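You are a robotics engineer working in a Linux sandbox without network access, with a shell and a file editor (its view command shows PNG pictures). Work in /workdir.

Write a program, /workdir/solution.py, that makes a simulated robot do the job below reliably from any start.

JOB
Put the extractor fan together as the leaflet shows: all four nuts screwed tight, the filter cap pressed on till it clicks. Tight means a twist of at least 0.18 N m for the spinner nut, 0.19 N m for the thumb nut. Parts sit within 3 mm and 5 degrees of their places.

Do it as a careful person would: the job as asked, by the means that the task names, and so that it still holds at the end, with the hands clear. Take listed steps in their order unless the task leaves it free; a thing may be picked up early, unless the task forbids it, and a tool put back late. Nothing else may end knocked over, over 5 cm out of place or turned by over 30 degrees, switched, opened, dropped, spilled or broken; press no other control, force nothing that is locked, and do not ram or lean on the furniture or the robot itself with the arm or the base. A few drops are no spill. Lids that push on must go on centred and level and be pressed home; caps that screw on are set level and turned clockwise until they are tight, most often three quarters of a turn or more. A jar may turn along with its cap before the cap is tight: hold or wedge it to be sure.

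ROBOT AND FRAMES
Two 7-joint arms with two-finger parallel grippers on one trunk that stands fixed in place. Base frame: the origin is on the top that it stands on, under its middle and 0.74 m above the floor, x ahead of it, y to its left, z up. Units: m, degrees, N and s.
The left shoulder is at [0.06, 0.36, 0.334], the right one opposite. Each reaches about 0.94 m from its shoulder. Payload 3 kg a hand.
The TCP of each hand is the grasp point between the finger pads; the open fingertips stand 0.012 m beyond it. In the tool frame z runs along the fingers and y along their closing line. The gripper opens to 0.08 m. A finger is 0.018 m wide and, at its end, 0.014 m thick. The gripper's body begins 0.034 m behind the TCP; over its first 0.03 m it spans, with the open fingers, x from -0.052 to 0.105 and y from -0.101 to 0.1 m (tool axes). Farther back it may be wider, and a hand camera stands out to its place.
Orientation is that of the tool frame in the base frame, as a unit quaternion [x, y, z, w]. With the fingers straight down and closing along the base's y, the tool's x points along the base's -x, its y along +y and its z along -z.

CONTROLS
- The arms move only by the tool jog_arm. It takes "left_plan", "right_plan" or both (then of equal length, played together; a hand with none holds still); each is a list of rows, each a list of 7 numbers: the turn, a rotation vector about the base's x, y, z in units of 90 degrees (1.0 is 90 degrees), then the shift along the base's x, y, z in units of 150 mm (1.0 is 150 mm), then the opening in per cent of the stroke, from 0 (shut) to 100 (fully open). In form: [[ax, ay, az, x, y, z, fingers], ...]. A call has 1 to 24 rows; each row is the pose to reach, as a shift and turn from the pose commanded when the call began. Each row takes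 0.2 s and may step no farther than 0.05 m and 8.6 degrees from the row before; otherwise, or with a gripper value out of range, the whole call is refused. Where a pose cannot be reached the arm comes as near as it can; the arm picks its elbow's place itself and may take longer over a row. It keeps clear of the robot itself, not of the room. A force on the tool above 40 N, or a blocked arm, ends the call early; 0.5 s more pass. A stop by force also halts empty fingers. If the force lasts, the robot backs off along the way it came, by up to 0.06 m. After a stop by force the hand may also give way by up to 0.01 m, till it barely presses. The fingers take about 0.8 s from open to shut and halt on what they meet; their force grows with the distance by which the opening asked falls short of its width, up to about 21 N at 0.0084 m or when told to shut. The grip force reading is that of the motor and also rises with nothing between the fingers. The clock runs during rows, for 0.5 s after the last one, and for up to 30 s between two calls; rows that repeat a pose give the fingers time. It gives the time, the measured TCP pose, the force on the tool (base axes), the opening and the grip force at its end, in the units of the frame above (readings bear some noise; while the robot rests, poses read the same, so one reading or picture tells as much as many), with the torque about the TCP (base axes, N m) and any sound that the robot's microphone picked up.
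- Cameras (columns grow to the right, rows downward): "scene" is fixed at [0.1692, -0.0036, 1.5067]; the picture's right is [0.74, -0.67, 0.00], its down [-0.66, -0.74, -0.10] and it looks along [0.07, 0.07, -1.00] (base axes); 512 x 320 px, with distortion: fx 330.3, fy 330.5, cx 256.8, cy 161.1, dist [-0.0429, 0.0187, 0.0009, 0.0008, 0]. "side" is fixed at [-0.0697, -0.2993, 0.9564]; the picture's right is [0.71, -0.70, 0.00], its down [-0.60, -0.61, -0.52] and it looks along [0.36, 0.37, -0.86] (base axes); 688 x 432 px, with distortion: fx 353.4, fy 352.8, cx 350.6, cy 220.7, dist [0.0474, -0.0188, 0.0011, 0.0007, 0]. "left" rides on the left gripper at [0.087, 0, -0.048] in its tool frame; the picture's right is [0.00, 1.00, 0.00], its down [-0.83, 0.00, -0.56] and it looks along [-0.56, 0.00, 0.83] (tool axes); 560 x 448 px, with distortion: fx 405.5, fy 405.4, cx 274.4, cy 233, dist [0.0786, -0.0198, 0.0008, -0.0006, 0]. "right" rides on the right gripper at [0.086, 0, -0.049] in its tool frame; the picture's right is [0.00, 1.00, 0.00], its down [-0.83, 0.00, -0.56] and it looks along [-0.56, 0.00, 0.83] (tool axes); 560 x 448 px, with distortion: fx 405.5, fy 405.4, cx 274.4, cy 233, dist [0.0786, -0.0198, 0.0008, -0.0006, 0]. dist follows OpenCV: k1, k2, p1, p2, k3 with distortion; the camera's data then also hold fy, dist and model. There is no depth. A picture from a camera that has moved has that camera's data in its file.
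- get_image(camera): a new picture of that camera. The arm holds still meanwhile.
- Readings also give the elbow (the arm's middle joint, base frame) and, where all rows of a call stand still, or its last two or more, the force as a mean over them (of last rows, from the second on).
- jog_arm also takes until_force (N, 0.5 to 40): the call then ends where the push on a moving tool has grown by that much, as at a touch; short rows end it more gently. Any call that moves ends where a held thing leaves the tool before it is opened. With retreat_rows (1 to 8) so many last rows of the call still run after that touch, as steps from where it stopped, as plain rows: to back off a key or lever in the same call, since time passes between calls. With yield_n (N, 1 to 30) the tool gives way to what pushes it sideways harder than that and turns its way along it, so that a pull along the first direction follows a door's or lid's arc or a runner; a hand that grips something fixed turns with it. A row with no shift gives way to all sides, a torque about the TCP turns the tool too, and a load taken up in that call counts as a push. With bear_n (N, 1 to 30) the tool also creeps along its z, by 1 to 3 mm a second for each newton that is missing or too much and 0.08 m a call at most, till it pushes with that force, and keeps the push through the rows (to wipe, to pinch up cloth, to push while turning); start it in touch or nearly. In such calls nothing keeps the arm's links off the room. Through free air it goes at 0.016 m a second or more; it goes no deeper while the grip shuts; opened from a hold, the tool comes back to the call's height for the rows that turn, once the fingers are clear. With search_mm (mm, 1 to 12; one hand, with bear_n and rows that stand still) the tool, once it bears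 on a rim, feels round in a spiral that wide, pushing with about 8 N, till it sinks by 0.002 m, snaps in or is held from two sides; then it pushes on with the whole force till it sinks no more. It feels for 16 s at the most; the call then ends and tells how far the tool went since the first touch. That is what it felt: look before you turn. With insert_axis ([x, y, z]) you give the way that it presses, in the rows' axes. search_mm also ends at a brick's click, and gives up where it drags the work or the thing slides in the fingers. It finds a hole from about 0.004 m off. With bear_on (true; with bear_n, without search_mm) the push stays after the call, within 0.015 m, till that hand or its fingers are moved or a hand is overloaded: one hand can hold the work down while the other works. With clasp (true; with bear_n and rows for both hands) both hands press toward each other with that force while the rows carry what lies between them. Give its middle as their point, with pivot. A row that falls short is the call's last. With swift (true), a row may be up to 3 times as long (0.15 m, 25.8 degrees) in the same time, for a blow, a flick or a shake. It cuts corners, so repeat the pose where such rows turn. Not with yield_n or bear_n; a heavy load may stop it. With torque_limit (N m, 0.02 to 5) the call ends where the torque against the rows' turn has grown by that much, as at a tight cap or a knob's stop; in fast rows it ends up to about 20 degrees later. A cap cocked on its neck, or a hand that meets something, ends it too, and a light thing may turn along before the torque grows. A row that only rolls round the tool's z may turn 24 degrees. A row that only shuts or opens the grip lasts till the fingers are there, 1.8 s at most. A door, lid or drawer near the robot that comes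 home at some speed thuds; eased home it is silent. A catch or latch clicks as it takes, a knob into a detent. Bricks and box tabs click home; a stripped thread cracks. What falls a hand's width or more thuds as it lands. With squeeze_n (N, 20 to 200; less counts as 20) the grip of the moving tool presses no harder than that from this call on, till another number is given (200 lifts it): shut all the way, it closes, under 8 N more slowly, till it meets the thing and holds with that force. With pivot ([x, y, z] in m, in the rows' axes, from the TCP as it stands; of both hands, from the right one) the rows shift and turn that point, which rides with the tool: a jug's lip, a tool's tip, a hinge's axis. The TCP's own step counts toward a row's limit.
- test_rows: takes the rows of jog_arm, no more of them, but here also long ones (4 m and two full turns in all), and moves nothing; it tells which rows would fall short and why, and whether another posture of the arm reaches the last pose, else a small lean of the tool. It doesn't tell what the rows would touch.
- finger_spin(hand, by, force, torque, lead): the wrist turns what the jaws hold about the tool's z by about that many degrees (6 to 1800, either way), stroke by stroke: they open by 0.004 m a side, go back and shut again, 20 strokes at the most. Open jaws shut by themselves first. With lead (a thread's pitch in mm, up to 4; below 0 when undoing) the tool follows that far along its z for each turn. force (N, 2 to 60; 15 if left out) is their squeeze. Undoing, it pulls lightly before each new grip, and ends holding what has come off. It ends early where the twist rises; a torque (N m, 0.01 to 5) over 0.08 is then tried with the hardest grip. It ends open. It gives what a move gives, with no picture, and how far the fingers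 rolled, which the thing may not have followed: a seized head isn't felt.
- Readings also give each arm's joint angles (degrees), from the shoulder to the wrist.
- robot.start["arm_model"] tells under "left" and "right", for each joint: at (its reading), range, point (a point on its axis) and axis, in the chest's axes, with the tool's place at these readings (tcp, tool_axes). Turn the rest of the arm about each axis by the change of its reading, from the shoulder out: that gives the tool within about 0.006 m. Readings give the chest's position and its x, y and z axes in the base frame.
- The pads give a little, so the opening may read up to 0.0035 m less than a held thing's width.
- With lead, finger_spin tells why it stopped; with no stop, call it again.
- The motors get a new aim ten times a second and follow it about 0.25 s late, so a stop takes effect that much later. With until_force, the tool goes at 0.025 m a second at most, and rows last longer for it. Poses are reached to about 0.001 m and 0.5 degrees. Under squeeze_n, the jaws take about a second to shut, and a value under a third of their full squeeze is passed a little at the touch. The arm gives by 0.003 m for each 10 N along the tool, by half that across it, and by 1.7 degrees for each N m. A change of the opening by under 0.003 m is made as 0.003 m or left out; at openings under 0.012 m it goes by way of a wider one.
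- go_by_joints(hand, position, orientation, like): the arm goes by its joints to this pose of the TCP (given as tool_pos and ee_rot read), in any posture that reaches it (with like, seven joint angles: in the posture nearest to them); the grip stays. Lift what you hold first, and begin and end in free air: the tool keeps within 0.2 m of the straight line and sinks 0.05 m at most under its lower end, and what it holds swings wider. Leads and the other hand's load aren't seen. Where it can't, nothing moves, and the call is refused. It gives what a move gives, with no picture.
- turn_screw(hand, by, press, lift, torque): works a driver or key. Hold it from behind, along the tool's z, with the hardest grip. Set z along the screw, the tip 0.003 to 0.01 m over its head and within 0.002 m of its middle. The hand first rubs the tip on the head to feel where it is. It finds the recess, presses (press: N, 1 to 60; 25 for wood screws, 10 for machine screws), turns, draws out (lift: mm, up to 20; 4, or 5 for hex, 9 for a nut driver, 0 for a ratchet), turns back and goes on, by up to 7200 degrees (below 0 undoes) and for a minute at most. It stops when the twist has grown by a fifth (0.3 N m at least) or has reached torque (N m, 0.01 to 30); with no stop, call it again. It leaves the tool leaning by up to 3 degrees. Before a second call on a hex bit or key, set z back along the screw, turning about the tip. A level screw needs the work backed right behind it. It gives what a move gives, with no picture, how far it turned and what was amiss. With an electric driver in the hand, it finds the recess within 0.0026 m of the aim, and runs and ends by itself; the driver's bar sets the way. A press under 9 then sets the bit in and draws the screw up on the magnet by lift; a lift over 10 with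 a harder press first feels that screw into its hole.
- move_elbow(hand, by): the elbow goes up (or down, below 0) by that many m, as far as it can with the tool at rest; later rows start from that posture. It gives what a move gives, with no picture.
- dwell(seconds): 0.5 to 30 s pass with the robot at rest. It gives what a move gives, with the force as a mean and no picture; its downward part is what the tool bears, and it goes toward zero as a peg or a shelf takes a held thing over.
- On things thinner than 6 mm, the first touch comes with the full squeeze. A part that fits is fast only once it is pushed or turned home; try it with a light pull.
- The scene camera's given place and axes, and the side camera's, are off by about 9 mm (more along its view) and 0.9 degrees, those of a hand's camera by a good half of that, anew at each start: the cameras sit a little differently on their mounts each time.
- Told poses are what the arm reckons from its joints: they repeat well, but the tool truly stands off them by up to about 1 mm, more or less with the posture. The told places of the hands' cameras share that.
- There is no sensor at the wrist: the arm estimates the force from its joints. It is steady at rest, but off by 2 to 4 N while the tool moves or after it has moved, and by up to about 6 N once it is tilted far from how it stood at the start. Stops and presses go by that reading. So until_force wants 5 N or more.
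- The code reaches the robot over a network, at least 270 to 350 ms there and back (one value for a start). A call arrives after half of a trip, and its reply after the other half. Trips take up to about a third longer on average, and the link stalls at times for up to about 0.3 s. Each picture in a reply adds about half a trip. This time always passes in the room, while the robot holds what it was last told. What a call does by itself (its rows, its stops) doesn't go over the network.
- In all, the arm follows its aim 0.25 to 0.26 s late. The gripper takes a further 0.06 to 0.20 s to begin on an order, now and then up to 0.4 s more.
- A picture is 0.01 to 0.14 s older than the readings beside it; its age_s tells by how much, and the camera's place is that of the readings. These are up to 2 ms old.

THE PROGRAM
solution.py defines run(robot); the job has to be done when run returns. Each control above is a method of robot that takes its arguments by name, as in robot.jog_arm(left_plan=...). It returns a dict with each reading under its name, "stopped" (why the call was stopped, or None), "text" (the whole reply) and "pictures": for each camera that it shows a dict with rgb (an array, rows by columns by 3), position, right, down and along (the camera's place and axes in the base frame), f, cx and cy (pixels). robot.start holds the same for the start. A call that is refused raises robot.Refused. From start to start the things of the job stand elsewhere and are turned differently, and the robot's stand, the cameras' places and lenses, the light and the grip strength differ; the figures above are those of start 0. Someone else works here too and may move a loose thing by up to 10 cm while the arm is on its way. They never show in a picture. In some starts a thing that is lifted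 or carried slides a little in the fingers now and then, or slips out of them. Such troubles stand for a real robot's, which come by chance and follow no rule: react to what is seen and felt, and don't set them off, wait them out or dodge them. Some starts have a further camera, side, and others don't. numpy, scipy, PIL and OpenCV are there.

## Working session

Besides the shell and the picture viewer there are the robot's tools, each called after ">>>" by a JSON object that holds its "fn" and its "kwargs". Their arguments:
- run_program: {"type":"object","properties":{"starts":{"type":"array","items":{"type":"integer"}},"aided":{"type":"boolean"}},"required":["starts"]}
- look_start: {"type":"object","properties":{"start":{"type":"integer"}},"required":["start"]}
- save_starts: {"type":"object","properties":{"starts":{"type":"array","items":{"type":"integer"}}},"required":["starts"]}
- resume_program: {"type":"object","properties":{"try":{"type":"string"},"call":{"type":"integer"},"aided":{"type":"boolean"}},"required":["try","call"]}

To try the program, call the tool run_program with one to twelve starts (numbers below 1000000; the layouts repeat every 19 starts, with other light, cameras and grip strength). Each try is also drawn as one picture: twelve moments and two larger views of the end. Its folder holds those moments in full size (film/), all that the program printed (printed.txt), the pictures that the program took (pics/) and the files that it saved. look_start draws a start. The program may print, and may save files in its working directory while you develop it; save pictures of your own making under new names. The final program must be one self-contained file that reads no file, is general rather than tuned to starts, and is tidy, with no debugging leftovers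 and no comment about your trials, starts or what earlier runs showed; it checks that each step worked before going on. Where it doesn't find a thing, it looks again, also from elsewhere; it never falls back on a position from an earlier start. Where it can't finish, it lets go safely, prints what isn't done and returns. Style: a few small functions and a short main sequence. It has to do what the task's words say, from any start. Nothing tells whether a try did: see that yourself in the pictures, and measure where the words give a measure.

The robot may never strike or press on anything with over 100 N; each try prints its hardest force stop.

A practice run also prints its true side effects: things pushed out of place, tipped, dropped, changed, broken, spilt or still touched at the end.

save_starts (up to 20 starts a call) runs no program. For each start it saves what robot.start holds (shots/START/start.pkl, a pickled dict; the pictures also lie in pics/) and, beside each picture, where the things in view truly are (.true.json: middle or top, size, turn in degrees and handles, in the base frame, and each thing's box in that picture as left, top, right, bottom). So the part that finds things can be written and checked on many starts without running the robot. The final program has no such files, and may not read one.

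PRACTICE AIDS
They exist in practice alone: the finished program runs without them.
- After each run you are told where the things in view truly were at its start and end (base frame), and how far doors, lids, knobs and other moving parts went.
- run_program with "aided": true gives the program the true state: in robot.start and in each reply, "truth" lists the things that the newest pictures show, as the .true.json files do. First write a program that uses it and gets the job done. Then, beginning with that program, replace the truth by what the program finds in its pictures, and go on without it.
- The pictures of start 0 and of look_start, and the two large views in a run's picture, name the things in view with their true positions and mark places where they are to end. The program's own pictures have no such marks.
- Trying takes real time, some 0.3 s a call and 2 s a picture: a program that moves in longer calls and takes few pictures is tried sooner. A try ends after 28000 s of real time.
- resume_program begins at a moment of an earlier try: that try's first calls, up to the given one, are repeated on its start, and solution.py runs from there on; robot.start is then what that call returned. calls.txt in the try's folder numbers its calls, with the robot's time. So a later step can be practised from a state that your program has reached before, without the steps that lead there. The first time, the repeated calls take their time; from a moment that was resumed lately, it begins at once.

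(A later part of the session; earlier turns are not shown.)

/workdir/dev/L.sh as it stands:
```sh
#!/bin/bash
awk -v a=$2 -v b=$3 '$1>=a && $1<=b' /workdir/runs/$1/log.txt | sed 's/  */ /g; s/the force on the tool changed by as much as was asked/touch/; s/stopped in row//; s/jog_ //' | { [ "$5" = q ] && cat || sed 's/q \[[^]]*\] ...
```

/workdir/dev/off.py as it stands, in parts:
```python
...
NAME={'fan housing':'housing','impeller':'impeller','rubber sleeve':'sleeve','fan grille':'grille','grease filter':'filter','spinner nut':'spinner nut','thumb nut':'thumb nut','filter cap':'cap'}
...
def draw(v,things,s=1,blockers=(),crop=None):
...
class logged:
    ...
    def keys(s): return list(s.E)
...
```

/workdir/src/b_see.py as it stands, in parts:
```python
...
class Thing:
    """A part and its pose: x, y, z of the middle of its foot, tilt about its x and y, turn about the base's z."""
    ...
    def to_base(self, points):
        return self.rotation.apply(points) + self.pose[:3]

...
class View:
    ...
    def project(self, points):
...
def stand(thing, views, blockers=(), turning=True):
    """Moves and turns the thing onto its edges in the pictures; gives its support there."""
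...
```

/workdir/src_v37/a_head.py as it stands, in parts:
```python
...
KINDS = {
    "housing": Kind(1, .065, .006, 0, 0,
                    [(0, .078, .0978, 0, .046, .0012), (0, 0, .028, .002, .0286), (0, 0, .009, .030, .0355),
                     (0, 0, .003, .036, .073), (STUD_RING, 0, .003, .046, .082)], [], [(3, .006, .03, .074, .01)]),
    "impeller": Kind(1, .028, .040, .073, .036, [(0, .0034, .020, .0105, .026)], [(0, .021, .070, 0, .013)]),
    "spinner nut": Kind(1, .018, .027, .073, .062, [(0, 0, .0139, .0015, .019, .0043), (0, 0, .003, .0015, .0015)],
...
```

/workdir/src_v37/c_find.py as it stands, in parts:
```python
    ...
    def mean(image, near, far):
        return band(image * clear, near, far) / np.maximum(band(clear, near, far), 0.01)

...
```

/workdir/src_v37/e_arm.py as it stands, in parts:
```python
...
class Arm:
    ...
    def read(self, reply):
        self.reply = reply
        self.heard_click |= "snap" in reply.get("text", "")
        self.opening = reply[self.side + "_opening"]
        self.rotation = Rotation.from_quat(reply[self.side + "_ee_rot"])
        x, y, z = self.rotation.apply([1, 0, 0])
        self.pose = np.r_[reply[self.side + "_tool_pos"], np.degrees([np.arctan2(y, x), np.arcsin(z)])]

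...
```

```bash
cd /workdir; bash dev/L.sh 037_start108 386 470 210 | grep -vE "^ *[0-9]+ [0-9.]+ \. [lr] \[" ; for f in $(grep -lE "tilt 1[67][0-9]|tilt 180" runs/0*/log.txt); do echo $f $(grep -E "tilt 1[678][0-9]" $f | awk '{print $3,$4}' | sort | uniq -c | tr '\n' ' ') $(tail -1 $(dirname $f)/printed.txt | cut -c1-40); done
```

```text
 387 1097.9 PLAN thumb nut ('left', array([ 0.374, -48.81 , 0.087, -51.19 , 0. ]))
 388 1100.8 l [ 0.2938 -0.1236 0.0879] w 0.0 F [1.9, 1.4, -0.6]  [' 9 (left hand): the held thing left the tool']
 388 1100.8 MISHAP the thumb nut slipped out of the fingers
 391 1110.4 . l go_b [0.3753 0.4876 0.4798] w 0.0 F [0.2, 2.1, -1.4]  
 409 1137.6 SURVEY [('housing', [0.344, 0.001]), ('filter', [0.148, -0.225]), ('cap', [0.459, 0.317]), ('thumb nut', [0.432, 0.209]), ('thumb nut', [0.358, -0.134])] wall 0.798 [array([ 0.0018, -0.0008, 0.0063,
 410 1137.6 PLAN thumb nut ('right', array([ 0.503, 60.928, 0.087, 49.072, 0. ]))
 413 1162.7 LOC housing [ 0.3441 0.0005 -2.1515] sup 0.72 n 1059 err [-0.9 -0.5] dz 0.5 tilt 0 yaw -0.3
 414 1162.7 LOC housing [ 0.3441 0.0005 -2.1522] sup 0.59 n 1166 err [-0.9 -0.5] dz 0.5 tilt 0 yaw -0.3
 414 1162.7 INSPECT thumb nut None 0.07 err [ 7.6 152.1] dz -0.0 tilt 0
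 415 1162.7 PLAN thumb nut ('right', array([ 0.374, 37.183, 0.016, 72.817, 0. ]))
 416 1162.7 PLAN thumb nut ('right', array([ 0.374, 37.183, 0.016, 72.817, 0. ]))
 418 1170.7 LOC thumb nut [ 0.358 -0.1366 0. ] sup 0.43 n 175 err [-0. -2.6] dz 0.0 tilt 180
 420 1173.7 LOC thumb nut [ 0.3575 -0.1335 0.0162 0.8086 -3.0177 -0.0568] sup 0.44 n 240 err [-0.5 0.5] dz -16.2 tilt 180
 422 1179.8 r {'until_force': 8} [ 0.3586 -0.1373 0.0149] w 0.043 F [0.0, -0.5, -1.3]  
 424 1183.2 PLAN thumb nut None
 424 1183.2 PLAN thumb nut None
 424 1183.2 PLAN thumb nut None
 424 1183.2 PLAN thumb nut None
 425 1183.2 PLAN thumb nut ('right', array([ 0.354, 21.2 , 0.016, 0. , 0. ]))
 427 1192.4 r {'until_force': 8} [ 0.3867 -0.2334 0.0141] w 0.0245 F [-2.7, -1.8, -0.5]  
 430 1197.4 . r go_b [ 0.3871 -0.2342 0.0834] w 0.0434 F [-1.4, -2.7, -1.2]  
 431 1197.4 PLAN thumb nut ('right', array([ 0.354, 21.18 , 0.016, 78.82 , 0. ]))
 433 1201.6 LOC thumb nut [ 0.3891 -0.2346 -1.6096] sup 0.41 n 176 err [-0.9 -2.6] dz 0.0 tilt 180
 435 1204.5 LOC thumb nut [ 0.389 -0.2319 0.0162 -2.2091 -2.2091 -1.5775] sup 0.40 n 243 err [-1. 0.1] dz -16.2 tilt 180
 437 1210.4 r {'until_force': 8} [ 0.3893 -0.2362 0.015 ] w 0.0434 F [-2.3, -0.7, 0.7]  
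 439 1213.4 PLAN thumb nut None
 439 1213.4 PLAN thumb nut None
 439 1213.4 PLAN thumb nut None
 439 1213.4 PLAN thumb nut None
 439 1213.4 PLAN thumb nut None
 439 1213.4 PLAN thumb nut None
 439 1213.4 PLAN thumb nut None
 439 1213.4 PLAN thumb nut None
 439 1213.4 PLAN thumb nut None
 439 1213.4 PLAN thumb nut None
 439 1213.4 PLAN thumb nut None
 439 1213.4 PLAN thumb nut None
 439 1213.4 PLAN thumb nut None
 439 1213.4 PLAN thumb nut None
 439 1213.4 PLAN thumb nut None
 439 1213.4 PLAN thumb nut None
 439 1213.4 PLAN thumb nut None
 439 1213.4 PLAN thumb nut None
 439 1213.4 PLAN thumb nut None
 439 1213.4 PLAN thumb nut None
 439 1213.4 PLAN thumb nut None
 439 1213.4 PLAN thumb nut None
 439 1213.4 PLAN thumb nut None
 439 1213.4 PLAN thumb nut None
 439 1213.4 PLAN thumb nut None
 439 1213.4 PLAN thumb nut None
 439 1213.4 PLAN thumb nut None
 439 1213.4 PLAN thumb nut None
 440 1213.4 PLAN thumb nut ('right', array([ 0.353, 21.277, 0.016, 8.723, 0. ]))
 442 1226.3 r {'until_force': 8} [ 0.3854 -0.2332 0.015 ] w 0.0248 F [-0.7, -0.6, 0.7]  [' 16 (right hand): touch']
 446 1232.9 PLAN thumb nut ('left', array([ 0.677, -60.891, 0.016, -49.109, 0. ]))
 449 1243.2 LOC thumb nut [ 0.3906 -0.2287 -2.8096] sup 0.42 n 184 err [2.6 2.3] dz 0.0 tilt 180
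 451 1246.0 LOC thumb nut [ 0.3915 -0.228 -2.8096] sup 0.25 n 256 err [3.5 3. ] dz 0.0 tilt 180
 453 1252.0 l {'until_force': 8} [ 0.3917 -0.2278 0.0155] w 0.043 F [1.5, 0.5, -0.6]  
 456 1255.0 PLAN thumb nut ('left', array([ 0.372, -48.95 , 0.087, -51.05 , 0. ]))
 459 1265.0 HELD thumb nut err [-0.3 3. ] dz -0.6 tilt 180
 459 1265.0 LOC housing [ 0.3437 -0.002 -2.1553] sup 0.51 n 1555 err [-1.3 -3. ] dz 0.5 tilt 0 yaw -0.5
 461 1270.2 l {'until_force': 8} [0.3047 0.078 0.0983] w 0.0245 F [0.6, 0.4, -0.3]  [' 8 (left hand): touch']
 462 1277.2 l {'bear_n': 7, 'search_mm': 4} [0.3051 0.0822 0.086 ] w 0.0245 F [2.2, 0.5, 0.7]  ['the left tool went since the first touch: [0.0003, 0.0045, -0.0121]', ' 2 (left hand): it sank and bears again, o
 463 1278.5 l {'until_force': 8} [0.3051 0.0823 0.086 ] w 0.0245 F [1.0, 1.2, 2.7]  [' 3 (left hand): touch']
 466 1283.8 . l go_b [0.3054 0.0821 0.1558] w 0.0434 F [1.4, 0.8, -0.5]  
 467 1283.8 LOC housing [ 0.3444 -0.0013 -2.1574] sup 0.54 n 2372 err [-0.6 -2.3] dz 0.5 tilt 0 yaw -0.6
 467 1283.8 INSPECT thumb nut None 0.21 err [ 1.3 -1.5] dz -0.0 tilt 180
 467 1283.8 MISHAP the thumb nut is not seen in its place

runs/022_start70/log.txt 1 HELD sleeve 2 INSPECT sleeve 2 LOC sleeve The fan is put together.
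runs/024_start61/log.txt 1 HELD sleeve 1 INSPECT sleeve 2 LOC sleeve The fan is put together.
runs/024_start70/log.txt 6 HELD cap 4 INSPECT cap 25 LOC cap Giving up. Not done: cap, impeller, spin
runs/026_start65/log.txt 3 HELD spinner 2 INSPECT spinner 6 LOC spinner Giving up. Not done: spinner nut, sleeve
runs/026_start75/log.txt 1 HELD sleeve 1 INSPECT sleeve 2 LOC sleeve The fan is put together.
runs/026_start81/log.txt 3 HELD spinner 2 INSPECT spinner 6 LOC spinner Giving up. Not done: spinner nut, sleeve
runs/027_start75/log.txt 6 LOC spinner Giving up. Not done: spinner nut, sleeve
runs/027_start78/log.txt 3 INSPECT spinner 16 LOC spinner Giving up. Not done: spinner nut, sleeve
runs/028_start67/log.txt 2 HELD sleeve 2 INSPECT sleeve 4 LOC sleeve The fan is put together.
runs/028_start68/log.txt 1 HELD sleeve 3 INSPECT sleeve 2 LOC sleeve The fan is put together.
runs/028_start75/log.txt 1 HELD sleeve 1 INSPECT sleeve 2 LOC sleeve The fan is put together.
runs/029_start65/log.txt 1 HELD sleeve 1 INSPECT sleeve 2 LOC sleeve The fan is put together.
runs/029_start72/log.txt 1 HELD sleeve 1 INSPECT sleeve 2 LOC sleeve The fan is put together.
runs/029_start74/log.txt 1 HELD sleeve 1 INSPECT sleeve The fan is put together.
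runs/029_start79/log.txt 5 HELD thumb 5 INSPECT thumb 50 LOC thumb Giving up. Not done: thumb nut, impeller
runs/037_start108/log.txt 1 HELD thumb 32 INSPECT thumb 6 LOC thumb Giving up. Not done: thumb nut, thumb nu
```

```bash
cd /workdir; cat dev/mont.py | head -20; cat > dev/t51.py <<'E'
exec(open('/workdir/dev/off.py').read())
ims=[]
L=logged('/workdir/runs/037_start108')
def truth_near(v,name,upside):
    c=[x for x in v.e['truth'] if NAME.get(x['name'])==name and (x['tilt']>170)==upside and x['centre'][2]<0.02]
    return min(c,key=lambda x:np.linalg.norm(np.array(x['centre'][:2])-v.tcp[:2]))
for n in (418,420,433,435,449,451):
    v=L[n]; x=truth_near(v,'thumb nut',True)
    t=Thing('thumb nut',[*x['centre'][:2],0.016,np.radians(179),0,0])
    s=stand(t,[v])
    u=Thing('thumb nut',x['centre'][:2]); s2=stand(u,[v])
    print(n,round(s,2),round(s2,2),x['size'])
    ims.append(draw(v,[t],3,crop=110))
    im=cv2.resize(np.ascontiguousarray(v.shot['rgb'][...,::-1]),None,fx=3,fy=3,interpolation=cv2.INTER_CUBIC); p=v.project(t.to_base([0,0,0.016*.7]))*3
    ims.append(cv2.getRectSubPix(im,(330,330),(float(p[0]),float(p[1]))))
cv2.imwrite('/workdir/tmp/a.png',np.vstack([np.hstack(ims[i:i+4]) for i in (0,4,8)]))
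E
python3 dev/t51.py
```

```text
import sys,cv2,numpy as np,glob,os
def mont(files,out,cols=3,scale=1.0,crop=None):
    ims=[]
    for f in files:
        im=cv2.imread(f) if isinstance(f,str) else f
        if crop: im=im[crop[1]:crop[3],crop[0]:crop[2]]
        im=cv2.resize(im,None,fx=scale,fy=scale,interpolation=cv2.INTER_CUBIC if scale>1 else cv2.INTER_AREA)
        if isinstance(f,str): cv2.putText(im,os.path.basename(f)[:-4],(3,14),0,0.5,(0,255,255),1)
        ims.append(im)
    h=max(i.shape[0] for i in ims); w=max(i.shape[1] for i in ims)
    ims=[cv2.copyMakeBorder(i,0,h-i.shape[0],0,w-i.shape[1],0) for i in ims]
    while len(ims)%cols: ims.append(np.zeros_like(ims[0]))
    cv2.imwrite(out,np.vstack([np.hstack(ims[i:i+cols]) for i in range(0,len(ims),cols)]))
if __name__=='__main__':
    mont(sys.argv[4:],sys.argv[1],int(sys.argv[2]),float(sys.argv[3]))
418 0.54 0.44 [0.026, 0.026, 0.016]
420 0.41 0.22 [0.026, 0.026, 0.016]
433 0.5 0.44 [0.026, 0.026, 0.016]
435 0.36 0.18 [0.026, 0.026, 0.016]
449 0.5 0.32 [0.026, 0.026, 0.016]
451 0.31 0.09 [0.026, 0.026, 0.016]
```

View /workdir/tmp/a.png

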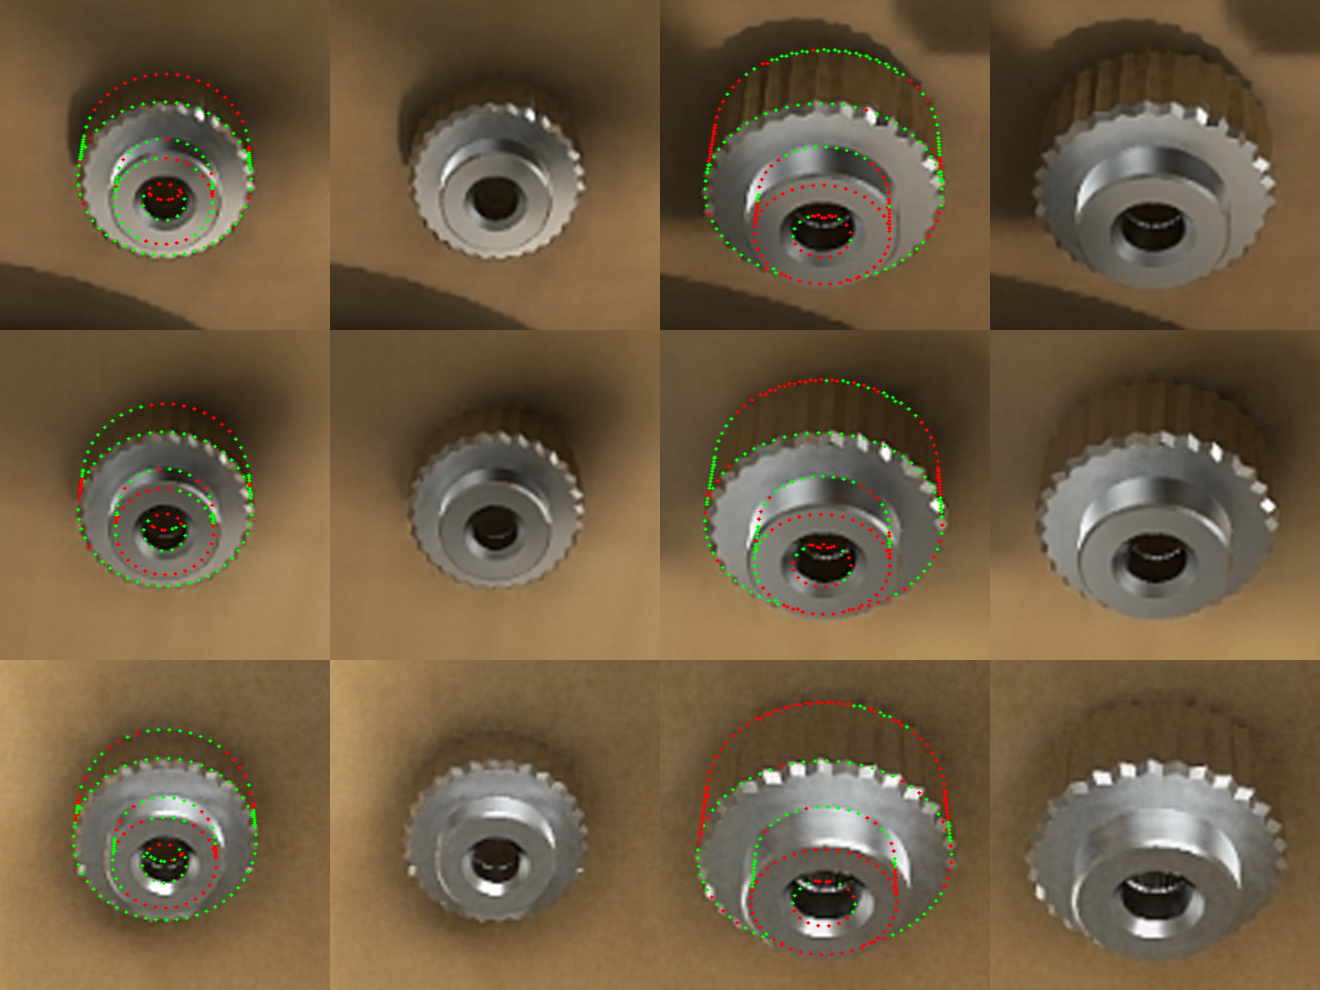

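```bash
cd /workdir; cat > dev/t52.py <<'E'
exec(open('/workdir/dev/off.py').read())
V=[]
for d,lim in (('037_start108',6),('029_start79',10)):
    L=logged('/workdir/runs/'+d); k=0
    for n in L.keys():
        e=L.E[n][0]
        c=[x for x in e['truth'] if x['name']=='thumb nut' and x['tilt']>170 and x['centre'][2]<0.02 and np.linalg.norm(np.array(x['centre'][:2])-e['pose'][:2])<0.02]
        if c and k<lim and not e['held']: V.append((L[n],c[0])); k+=1
print(len(V),[round(v.e['pose'][2],3) for v,_ in V])
for r in (.007,.0075,.0078,.008,.0083):
  for h in (.005,.0055,.006,.0065):
    KINDS['thumb nut']=KINDS['thumb nut']._replace(edged=[(0,.003,.0127,h,.016,.0005),(0,.003,r,0,h)])
    S=[stand(Thing('thumb nut',[*x['centre'][:2],0.0162,np.radians(179),0,0]),[v]) for v,x in V]
    print(r,h,np.mean(S).round(3),np.round(S,2))
E
python3 dev/t52.py
```

```text
16 [np.float64(0.116), np.float64(0.055), np.float64(0.116), np.float64(0.056), np.float64(0.116), np.float64(0.056), np.float64(0.116), np.float64(0.057), np.float64(0.117), np.float64(0.056), np.float64(0.116), np.float64(0.056), np.float64(0.116), np.float64(0.056), np.float64(0.116), np.float64(0.057)]
0.007 0.005 0.439 [0.52 0.42 0.49 0.43 0.48 0.37 0.46 0.4  0.48 0.39 0.52 0.39 0.48 0.38 0.47 0.34]
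0.007 0.0055 0.452 [0.55 0.39 0.5  0.39 0.5  0.35 0.48 0.44 0.5  0.43 0.54 0.43 0.5  0.39 0.48 0.37]
0.007 0.006 0.463 [0.54 0.42 0.5  0.36 0.49 0.32 0.49 0.46 0.52 0.46 0.54 0.46 0.52 0.42 0.5  0.41]
0.007 0.0065 0.46 [0.54 0.44 0.48 0.38 0.47 0.32 0.49 0.44 0.52 0.43 0.54 0.44 0.53 0.41 0.52 0.42]
0.0075 0.005 0.486 [0.58 0.47 0.54 0.41 0.55 0.34 0.52 0.47 0.53 0.44 0.58 0.44 0.57 0.41 0.56 0.38]
0.0075 0.0055 0.519 [0.58 0.5  0.55 0.43 0.57 0.39 0.53 0.52 0.57 0.5  0.59 0.51 0.59 0.46 0.57 0.44]
0.0075 0.006 0.534 [0.57 0.53 0.58 0.43 0.58 0.39 0.55 0.54 0.6  0.52 0.59 0.54 0.6  0.49 0.59 0.48]
0.0075 0.0065 0.517 [0.56 0.52 0.58 0.42 0.57 0.38 0.54 0.5  0.59 0.48 0.58 0.49 0.59 0.45 0.58 0.45]
0.0078 0.005 0.503 [0.58 0.47 0.58 0.45 0.54 0.38 0.53 0.47 0.52 0.47 0.58 0.47 0.57 0.44 0.56 0.45]
0.0078 0.0055 0.519 [0.57 0.48 0.59 0.44 0.55 0.36 0.54 0.5  0.54 0.5  0.59 0.51 0.59 0.47 0.58 0.48]
0.0078 0.006 0.526 [0.57 0.5  0.61 0.44 0.55 0.36 0.54 0.51 0.55 0.51 0.59 0.52 0.6  0.48 0.6  0.49]
0.0078 0.0065 0.504 [0.58 0.48 0.6  0.44 0.54 0.35 0.55 0.46 0.55 0.46 0.56 0.47 0.58 0.43 0.58 0.45]
0.008 0.005 0.5 [0.58 0.5  0.61 0.46 0.55 0.4  0.52 0.47 0.48 0.46 0.55 0.47 0.53 0.46 0.53 0.45]
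0.008 0.0055 0.521 [0.59 0.49 0.62 0.45 0.56 0.4  0.53 0.5  0.5  0.51 0.57 0.52 0.55 0.5  0.56 0.49]
0.008 0.006 0.518 [0.58 0.49 0.62 0.42 0.56 0.36 0.54 0.49 0.51 0.5  0.58 0.5  0.57 0.48 0.58 0.49]
0.008 0.0065 0.494 [0.58 0.49 0.58 0.43 0.53 0.36 0.55 0.43 0.51 0.46 0.56 0.44 0.56 0.43 0.56 0.44]
0.0083 0.005 0.443 [0.55 0.45 0.55 0.4  0.52 0.36 0.47 0.4  0.44 0.39 0.5  0.38 0.45 0.4  0.44 0.38]
0.0083 0.0055 0.468 [0.56 0.46 0.57 0.4  0.54 0.37 0.5  0.44 0.44 0.44 0.52 0.44 0.48 0.44 0.48 0.42]
0.0083 0.006 0.484 [0.56 0.47 0.57 0.38 0.54 0.37 0.53 0.45 0.46 0.46 0.55 0.46 0.52 0.46 0.52 0.45]
0.0083 0.0065 0.471 [0.54 0.47 0.56 0.36 0.53 0.35 0.53 0.41 0.47 0.42 0.56 0.42 0.54 0.41 0.54 0.41]
```

```bash
cd /workdir; cat dev/build.sh; ls -t dev | head -30; cat dev/ed.py; grep -l "resume" dev/* | head; ls runs | tail -40 | tr '\n' ' '
```

```text
#!/bin/bash
cd /workdir; cat src/*.py > solution.py; [ "$1" = final ] || cat dev/log.py >> solution.py; python3 -c "import ast;ast.parse(open('solution.py').read())"; wc -l solution.py
t52.py
t51.py
t50.py
t48b.py
t48.py
log.py
t47.py
t46.py
t45.py
t44.py
t43.py
t42.py
e17.py
lay.hook
t40.py
e16.py
e15.py
t41.py
t39.py
e14.py
t34.py
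e13.py
t38.py
t37.py
t36.py
e6.py
e5.py
t35.py
e4.py
t27.py
def sub(f,a,b,n=1):
    s=open(f).read(); assert s.count(a)>=1,(f,a); open(f,'w').write(s.replace(a,b) if n==0 else s.replace(a,b,n))
def between(f,a,b,new):
    s=open(f).read(); i=s.index(a); j=s.index(b,i+1) if b else len(s); open(f,'w').write(s[:i]+new+s[j:])
A,B,C,D,E,F=['/workdir/src/'+n for n in ('a_head.py','b_see.py','c_find.py','d_room.py','e_arm.py','f_job.py')]
030_start82 030_start83 030_start84 030_start85 030_start86 030_start87 030_start88 030_start89 030_start90 030_start91 030_start92 030_start93 031_start82 032_start82 033_start82 034_start82 035_start100 035_start101 035_start102 035_start103 035_start104 035_start105 035_start106 035_start94 035_start95 035_start97 035_start98 035_start99 036_start104 037_start107 037_start108 037_start109 037_start110 037_start111 037_start112 037_start114 037_start116 037_start117 037_start118 037_start119 
```

```bash
cd /workdir; ls dev/*.hook; cat dev/lay.hook; diff runs/036_start104/solution.py runs/035_start104/solution.py | head -70; head -5 runs/036_start104/calls.txt | cut -c1-200; sed -n 385,392p runs/037_start108/calls.txt | cut -c1-200
```

```text
dev/lay.hook


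# ======== practice only: lays small parts on their sides first, to exercise the recovery
def _lay(s,r,again):
    if getattr(s,'laid',0): return
    s.laid=1; rng=np.random.default_rng(int(s.robot.start['pictures']['left']['rgb'].sum())%1000)
    names=['sleeve']*3 if rng.random()<0.5 else ['thumb nut']*2
    parts=sorted(s.loose,key=lambda p:-p.xy[0]); plan=s.plan
    for n in names:
      part=next(p for p in parts if p.name==n); parts.remove(part)
      for k in range(4):
        try:
            s.plan=lambda t,arms,**k: plan(t,arms,**({'pitches':[-20]}|k))
            arm=s.take(part); del s.plan
            arm.level=50; part.pose[3:5]=0
            arm.offset=attitude([0,0,0,0,50]).inv().apply([0,0,-0.014])
            def lower(pose,arm=arm):
                p=pose.copy(); p[2]=0.047; p[4]=62+6*rng.random(); arm.go(p); arm.pose[2]-=0.02
            if n=='thumb nut': arm.lower=lower
            else: s.plan=lambda t,arms,**k: plan(t,arms,**(k|{'headings':arm.bearing_of(t.xy)[1]+180+rng.uniform(-90,90,3)}))
            s.put_down(arm); s.__dict__.pop('plan',0); arm.__dict__.pop('lower',0)
            arm.go(np.r_[arm.pose[:2],0.15,arm.pose[3],20]); arm.look()
            t=min((t for t in _S['truth'] if _N.get(t['name'])==n),key=lambda t:np.linalg.norm(part.xy-t['centre'][:2]))
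            part.pose[:2]=t['centre'][:2]; _log('INDUCED lay',n,t['tilt'])
            if t['tilt']>20: break
        except Mishap: s.__dict__.pop('plan',0); [a.__dict__.pop('lower',0) for a in s.arms]; s.free_hands(); break
    first=['sleeve']*3+['thumb nut']*3*('thumb nut' in names)
    for n in first: s.wanted.remove(n)
    s.wanted[:0]=first; s.stop_at=11-len(first)
    s.free_hands(); s.survey()
_wrap(Job,'set_up',_lay)
_wrap(Job,'fit',lambda s,r,again: len(s.wanted)<=getattr(s,'stop_at',11) and s.wanted.clear())
Job.screw=lambda s,arm:0
0a1,7
> """Puts the extractor fan together as its leaflet shows, with two arms and their hand cameras."""
> from collections import Counter, namedtuple
> from contextlib import suppress
> from copy import deepcopy
> from itertools import chain, permutations, product
> 
> import cv2
1a9,1131
> from scipy import ndimage
> from scipy.optimize import least_squares
> from scipy.spatial.transform import Rotation
> 
> # A part is a set of upright tubes: (distance from its axis, inner radius, outer radius, bottom, top, bevel).
> # A tube off the axis stands there three times, 120 degrees apart. `edged` tubes have edges to measure
> # by and `bulk` tubes only take up room. `spokes` are (number, half width, from, to, top). The fingers
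> # take a part at height `grip`, `width` apart. It goes over a pin that ends at height `pin` and belongs
> # at height `seat`. The parts are listed in the leaflet's order.
> Kind = namedtuple("Kind", "count grip width pin seat edged bulk spokes", defaults=([], []))
> Tube = namedtuple("Tube", "x y inner outer bottom top bevel", defaults=[0])
> STUD_RING, THREAD = 0.088, 0.006
> LEAD, SEATED_TORQUE, TORQUE_LIMIT = 1.0, 0.22, 0.5
> PITCH_RANGE = (-20, 50)
> ALL_ROUND, CROSSWISE = np.arange(0, 360, 10), np.arange(0, 360, 90)
> KINDS = {
>     "housing": Kind(1, .065, .006, 0, 0,
>                     [(0, .078, .0978, 0, .046, .0012), (0, 0, .028, .002, .0286), (0, 0, .009, .030, .0355),
>                      (0, 0, .003, .036, .073), (STUD_RING, 0, .003, .046, .082)], [], [(3, .006, .03, .074, .01)]),
>     "impeller": Kind(1, .028, .040, .073, .036, [(0, .0034, .020, .0105, .026)], [(0, .021, .070, 0, .013)]),
>     "spinner nut": Kind(1, .018, .027, .073, .062, [(0, 0, .0139, .0015, .019, .0043), (0, 0, .003, .0015, .0015)],
>                         [(0, 0, .0105, .015, .0182)]),
>     "sleeve": Kind(3, .019, .017, .083, .046, [(0, .0033, .0089, .0018, .020)]),
>     "grille": Kind(1, .024, .040, .083, .066,
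>                    [(0, .0742, .0802, 0, .0046), (0, 0, .0202, .004, .030, .0014), (STUD_RING, .0036, .0106, 0, .0041),
>                     (0, .0602, .0637, 0, .0044), (0, .0462, .0496, 0, .0044), (0, .0321, .0356, 0, .0044)],
>                    [], [(6, .0021, .023, .072, .004)]),
>     "thumb nut": Kind(3, .016, .025, .083, .071, [(0, .003, .0127, .006, .016, .0005), (0, .003, .007, 0, .006)]),
>     "filter": Kind(1, .021, .049, .096, .0705, [(0, .0661, .069, 0, .0078), (0, .0207, .025, .0072, .017)],
>                    [(0, .025, .066, 0, .007)]),
>     "cap": Kind(1, .015, .049, .096, .089, [(0, 0, .025, .0007, .0128)], [(0, 0, .012, .013, .017)]),
> }
> # The tilts, in degrees, at which a part may come to rest after a fall; the big ones only lean on something.
> TILTS = {"housing": [], "spinner nut": [90, 106, 179], "sleeve": [90], "thumb nut": [47, 90, 179],
>          **dict.fromkeys(["impeller", "grille", "filter", "cap"], [11, 23])}
> 
> CELL = 0.002
> TABLE = np.moveaxis(np.mgrid[0:0.73:CELL, -0.70:0.96:CELL], 0, -1).astype(np.float32)
> 
> 
> class Mishap(Exception):
>     """A step did not go as it should."""
> 
> 
> def need(result, trouble):
>     if not result:
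>         raise Mishap(trouble)
>     return result
> 
> 
> # ---------------------------------------------------------------- parts and pictures
> 
> def polar(radius, angle):
>     return np.stack([radius * np.cos(angle), radius * np.sin(angle)], -1)
> 
> 
> def lift(xy, z):
>     xy = np.asarray(xy)
>     return np.concatenate([xy[..., :2], np.broadcast_to(z, xy.shape[:-1])[..., None]], -1)
> 
> 
1 2.3 s jog_arm
2 6.6 s jog_arm
3 8.4 s jog_arm
4 9.0 s get_image
5 11.8 s jog_arm
385 1096.4 s jog_arm
386 1097.9 s jog_arm
387 1098.2 s test_rows
388 1100.8 s jog_arm
389 1106.5 s jog_arm
390 1108.3 s jog_arm
391 1110.4 s go_by_joints
392 1112.2 s jog_arm
```

```bash
cd /workdir; for r in 029_start79 027_start75 027_start78 026_start65 026_start81; do echo $r; grep -E "MISHAP|INDUCED|tilt 1[678][0-9]" runs/$r/log.txt | sed 's/  */ /g' | cut -c1-130 | head -5; done
```

```text
029_start79
 104 248.8 INDUCED lay thumb nut 180
 118 280.0 MISHAP the left arm did not get through: stopped in row 2 (left hand): the force on the tool passed its limit at 40 N (
 209 469.2 LOC thumb nut [ 0.3811 -0.1875 0. ] sup 0.48 n 167 err [-2.9 2.5] dz 0.0 tilt 180
 211 471.0 LOC thumb nut [ 0.3838 -0.1903 0.0162 -3.0177 -0.8086 -0.0279] sup 0.45 n 226 err [-0.2 -0.3] dz -16.2 tilt 180
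 234 518.0 HELD thumb nut err [0.8 4.1] dz -0.2 tilt 180
027_start75
 132 308.1 INDUCED lay spinner nut
 147 342.0 INDUCED lay sleeve
 171 413.0 LOC spinner nut [ 0.1573 -0.0981 0.0192 2.7056 -1.5621 -0.0123] sup 0.62 n 121 err [ 0.3 -3.1] dz -19.2 tilt 180
 173 416.0 LOC spinner nut [ 0.1566 -0.0992 0.0192 2.7056 -1.5621 0.0052] sup 0.47 n 169 err [-0.4 -4.2] dz -19.2 tilt 180
 186 442.4 LOC spinner nut [ 0.1587 -0.0996 0.0192 2.2091 2.2091 1.5887] sup 0.59 n 121 err [-0.3 -2.6] dz -19.2 tilt 180
027_start78
 84 213.0 INDUCED lay spinner nut
 99 241.5 INDUCED lay sleeve
 131 328.1 MISHAP the spinner nut is not where it was
 170 425.8 MISHAP the spinner nut slipped out of the fingers
 195 495.7 INSPECT spinner nut None 0.03 err [ -64.1 -275.8] dz -62.0 tilt 180
026_start65
 113 260.7 MISHAP the right arm did not get through: None
 126 279.8 MISHAP the right arm did not get through: None
 142 312.7 INDUCED lay sleeve
 157 341.7 INDUCED lay sleeve
 181 410.4 LOC spinner nut [ 0.2839 0.2308 -0. ] sup 0.18 n 166 err [-2.1 1.8] dz -0.0 tilt 180
026_start81
 81 206.6 MISHAP the thumb nut slipped out of the fingers
 147 364.7 INDUCED lay spinner nut
 163 396.5 INDUCED lay sleeve
 167 400.6 MISHAP no hand gets at the sleeve
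 190 470.1 LOC spinner nut [ 0.2555 -0.1292 -0. ] sup 0.47 n 163 err [-0.5 -2.2] dz -0.0 tilt 180
```

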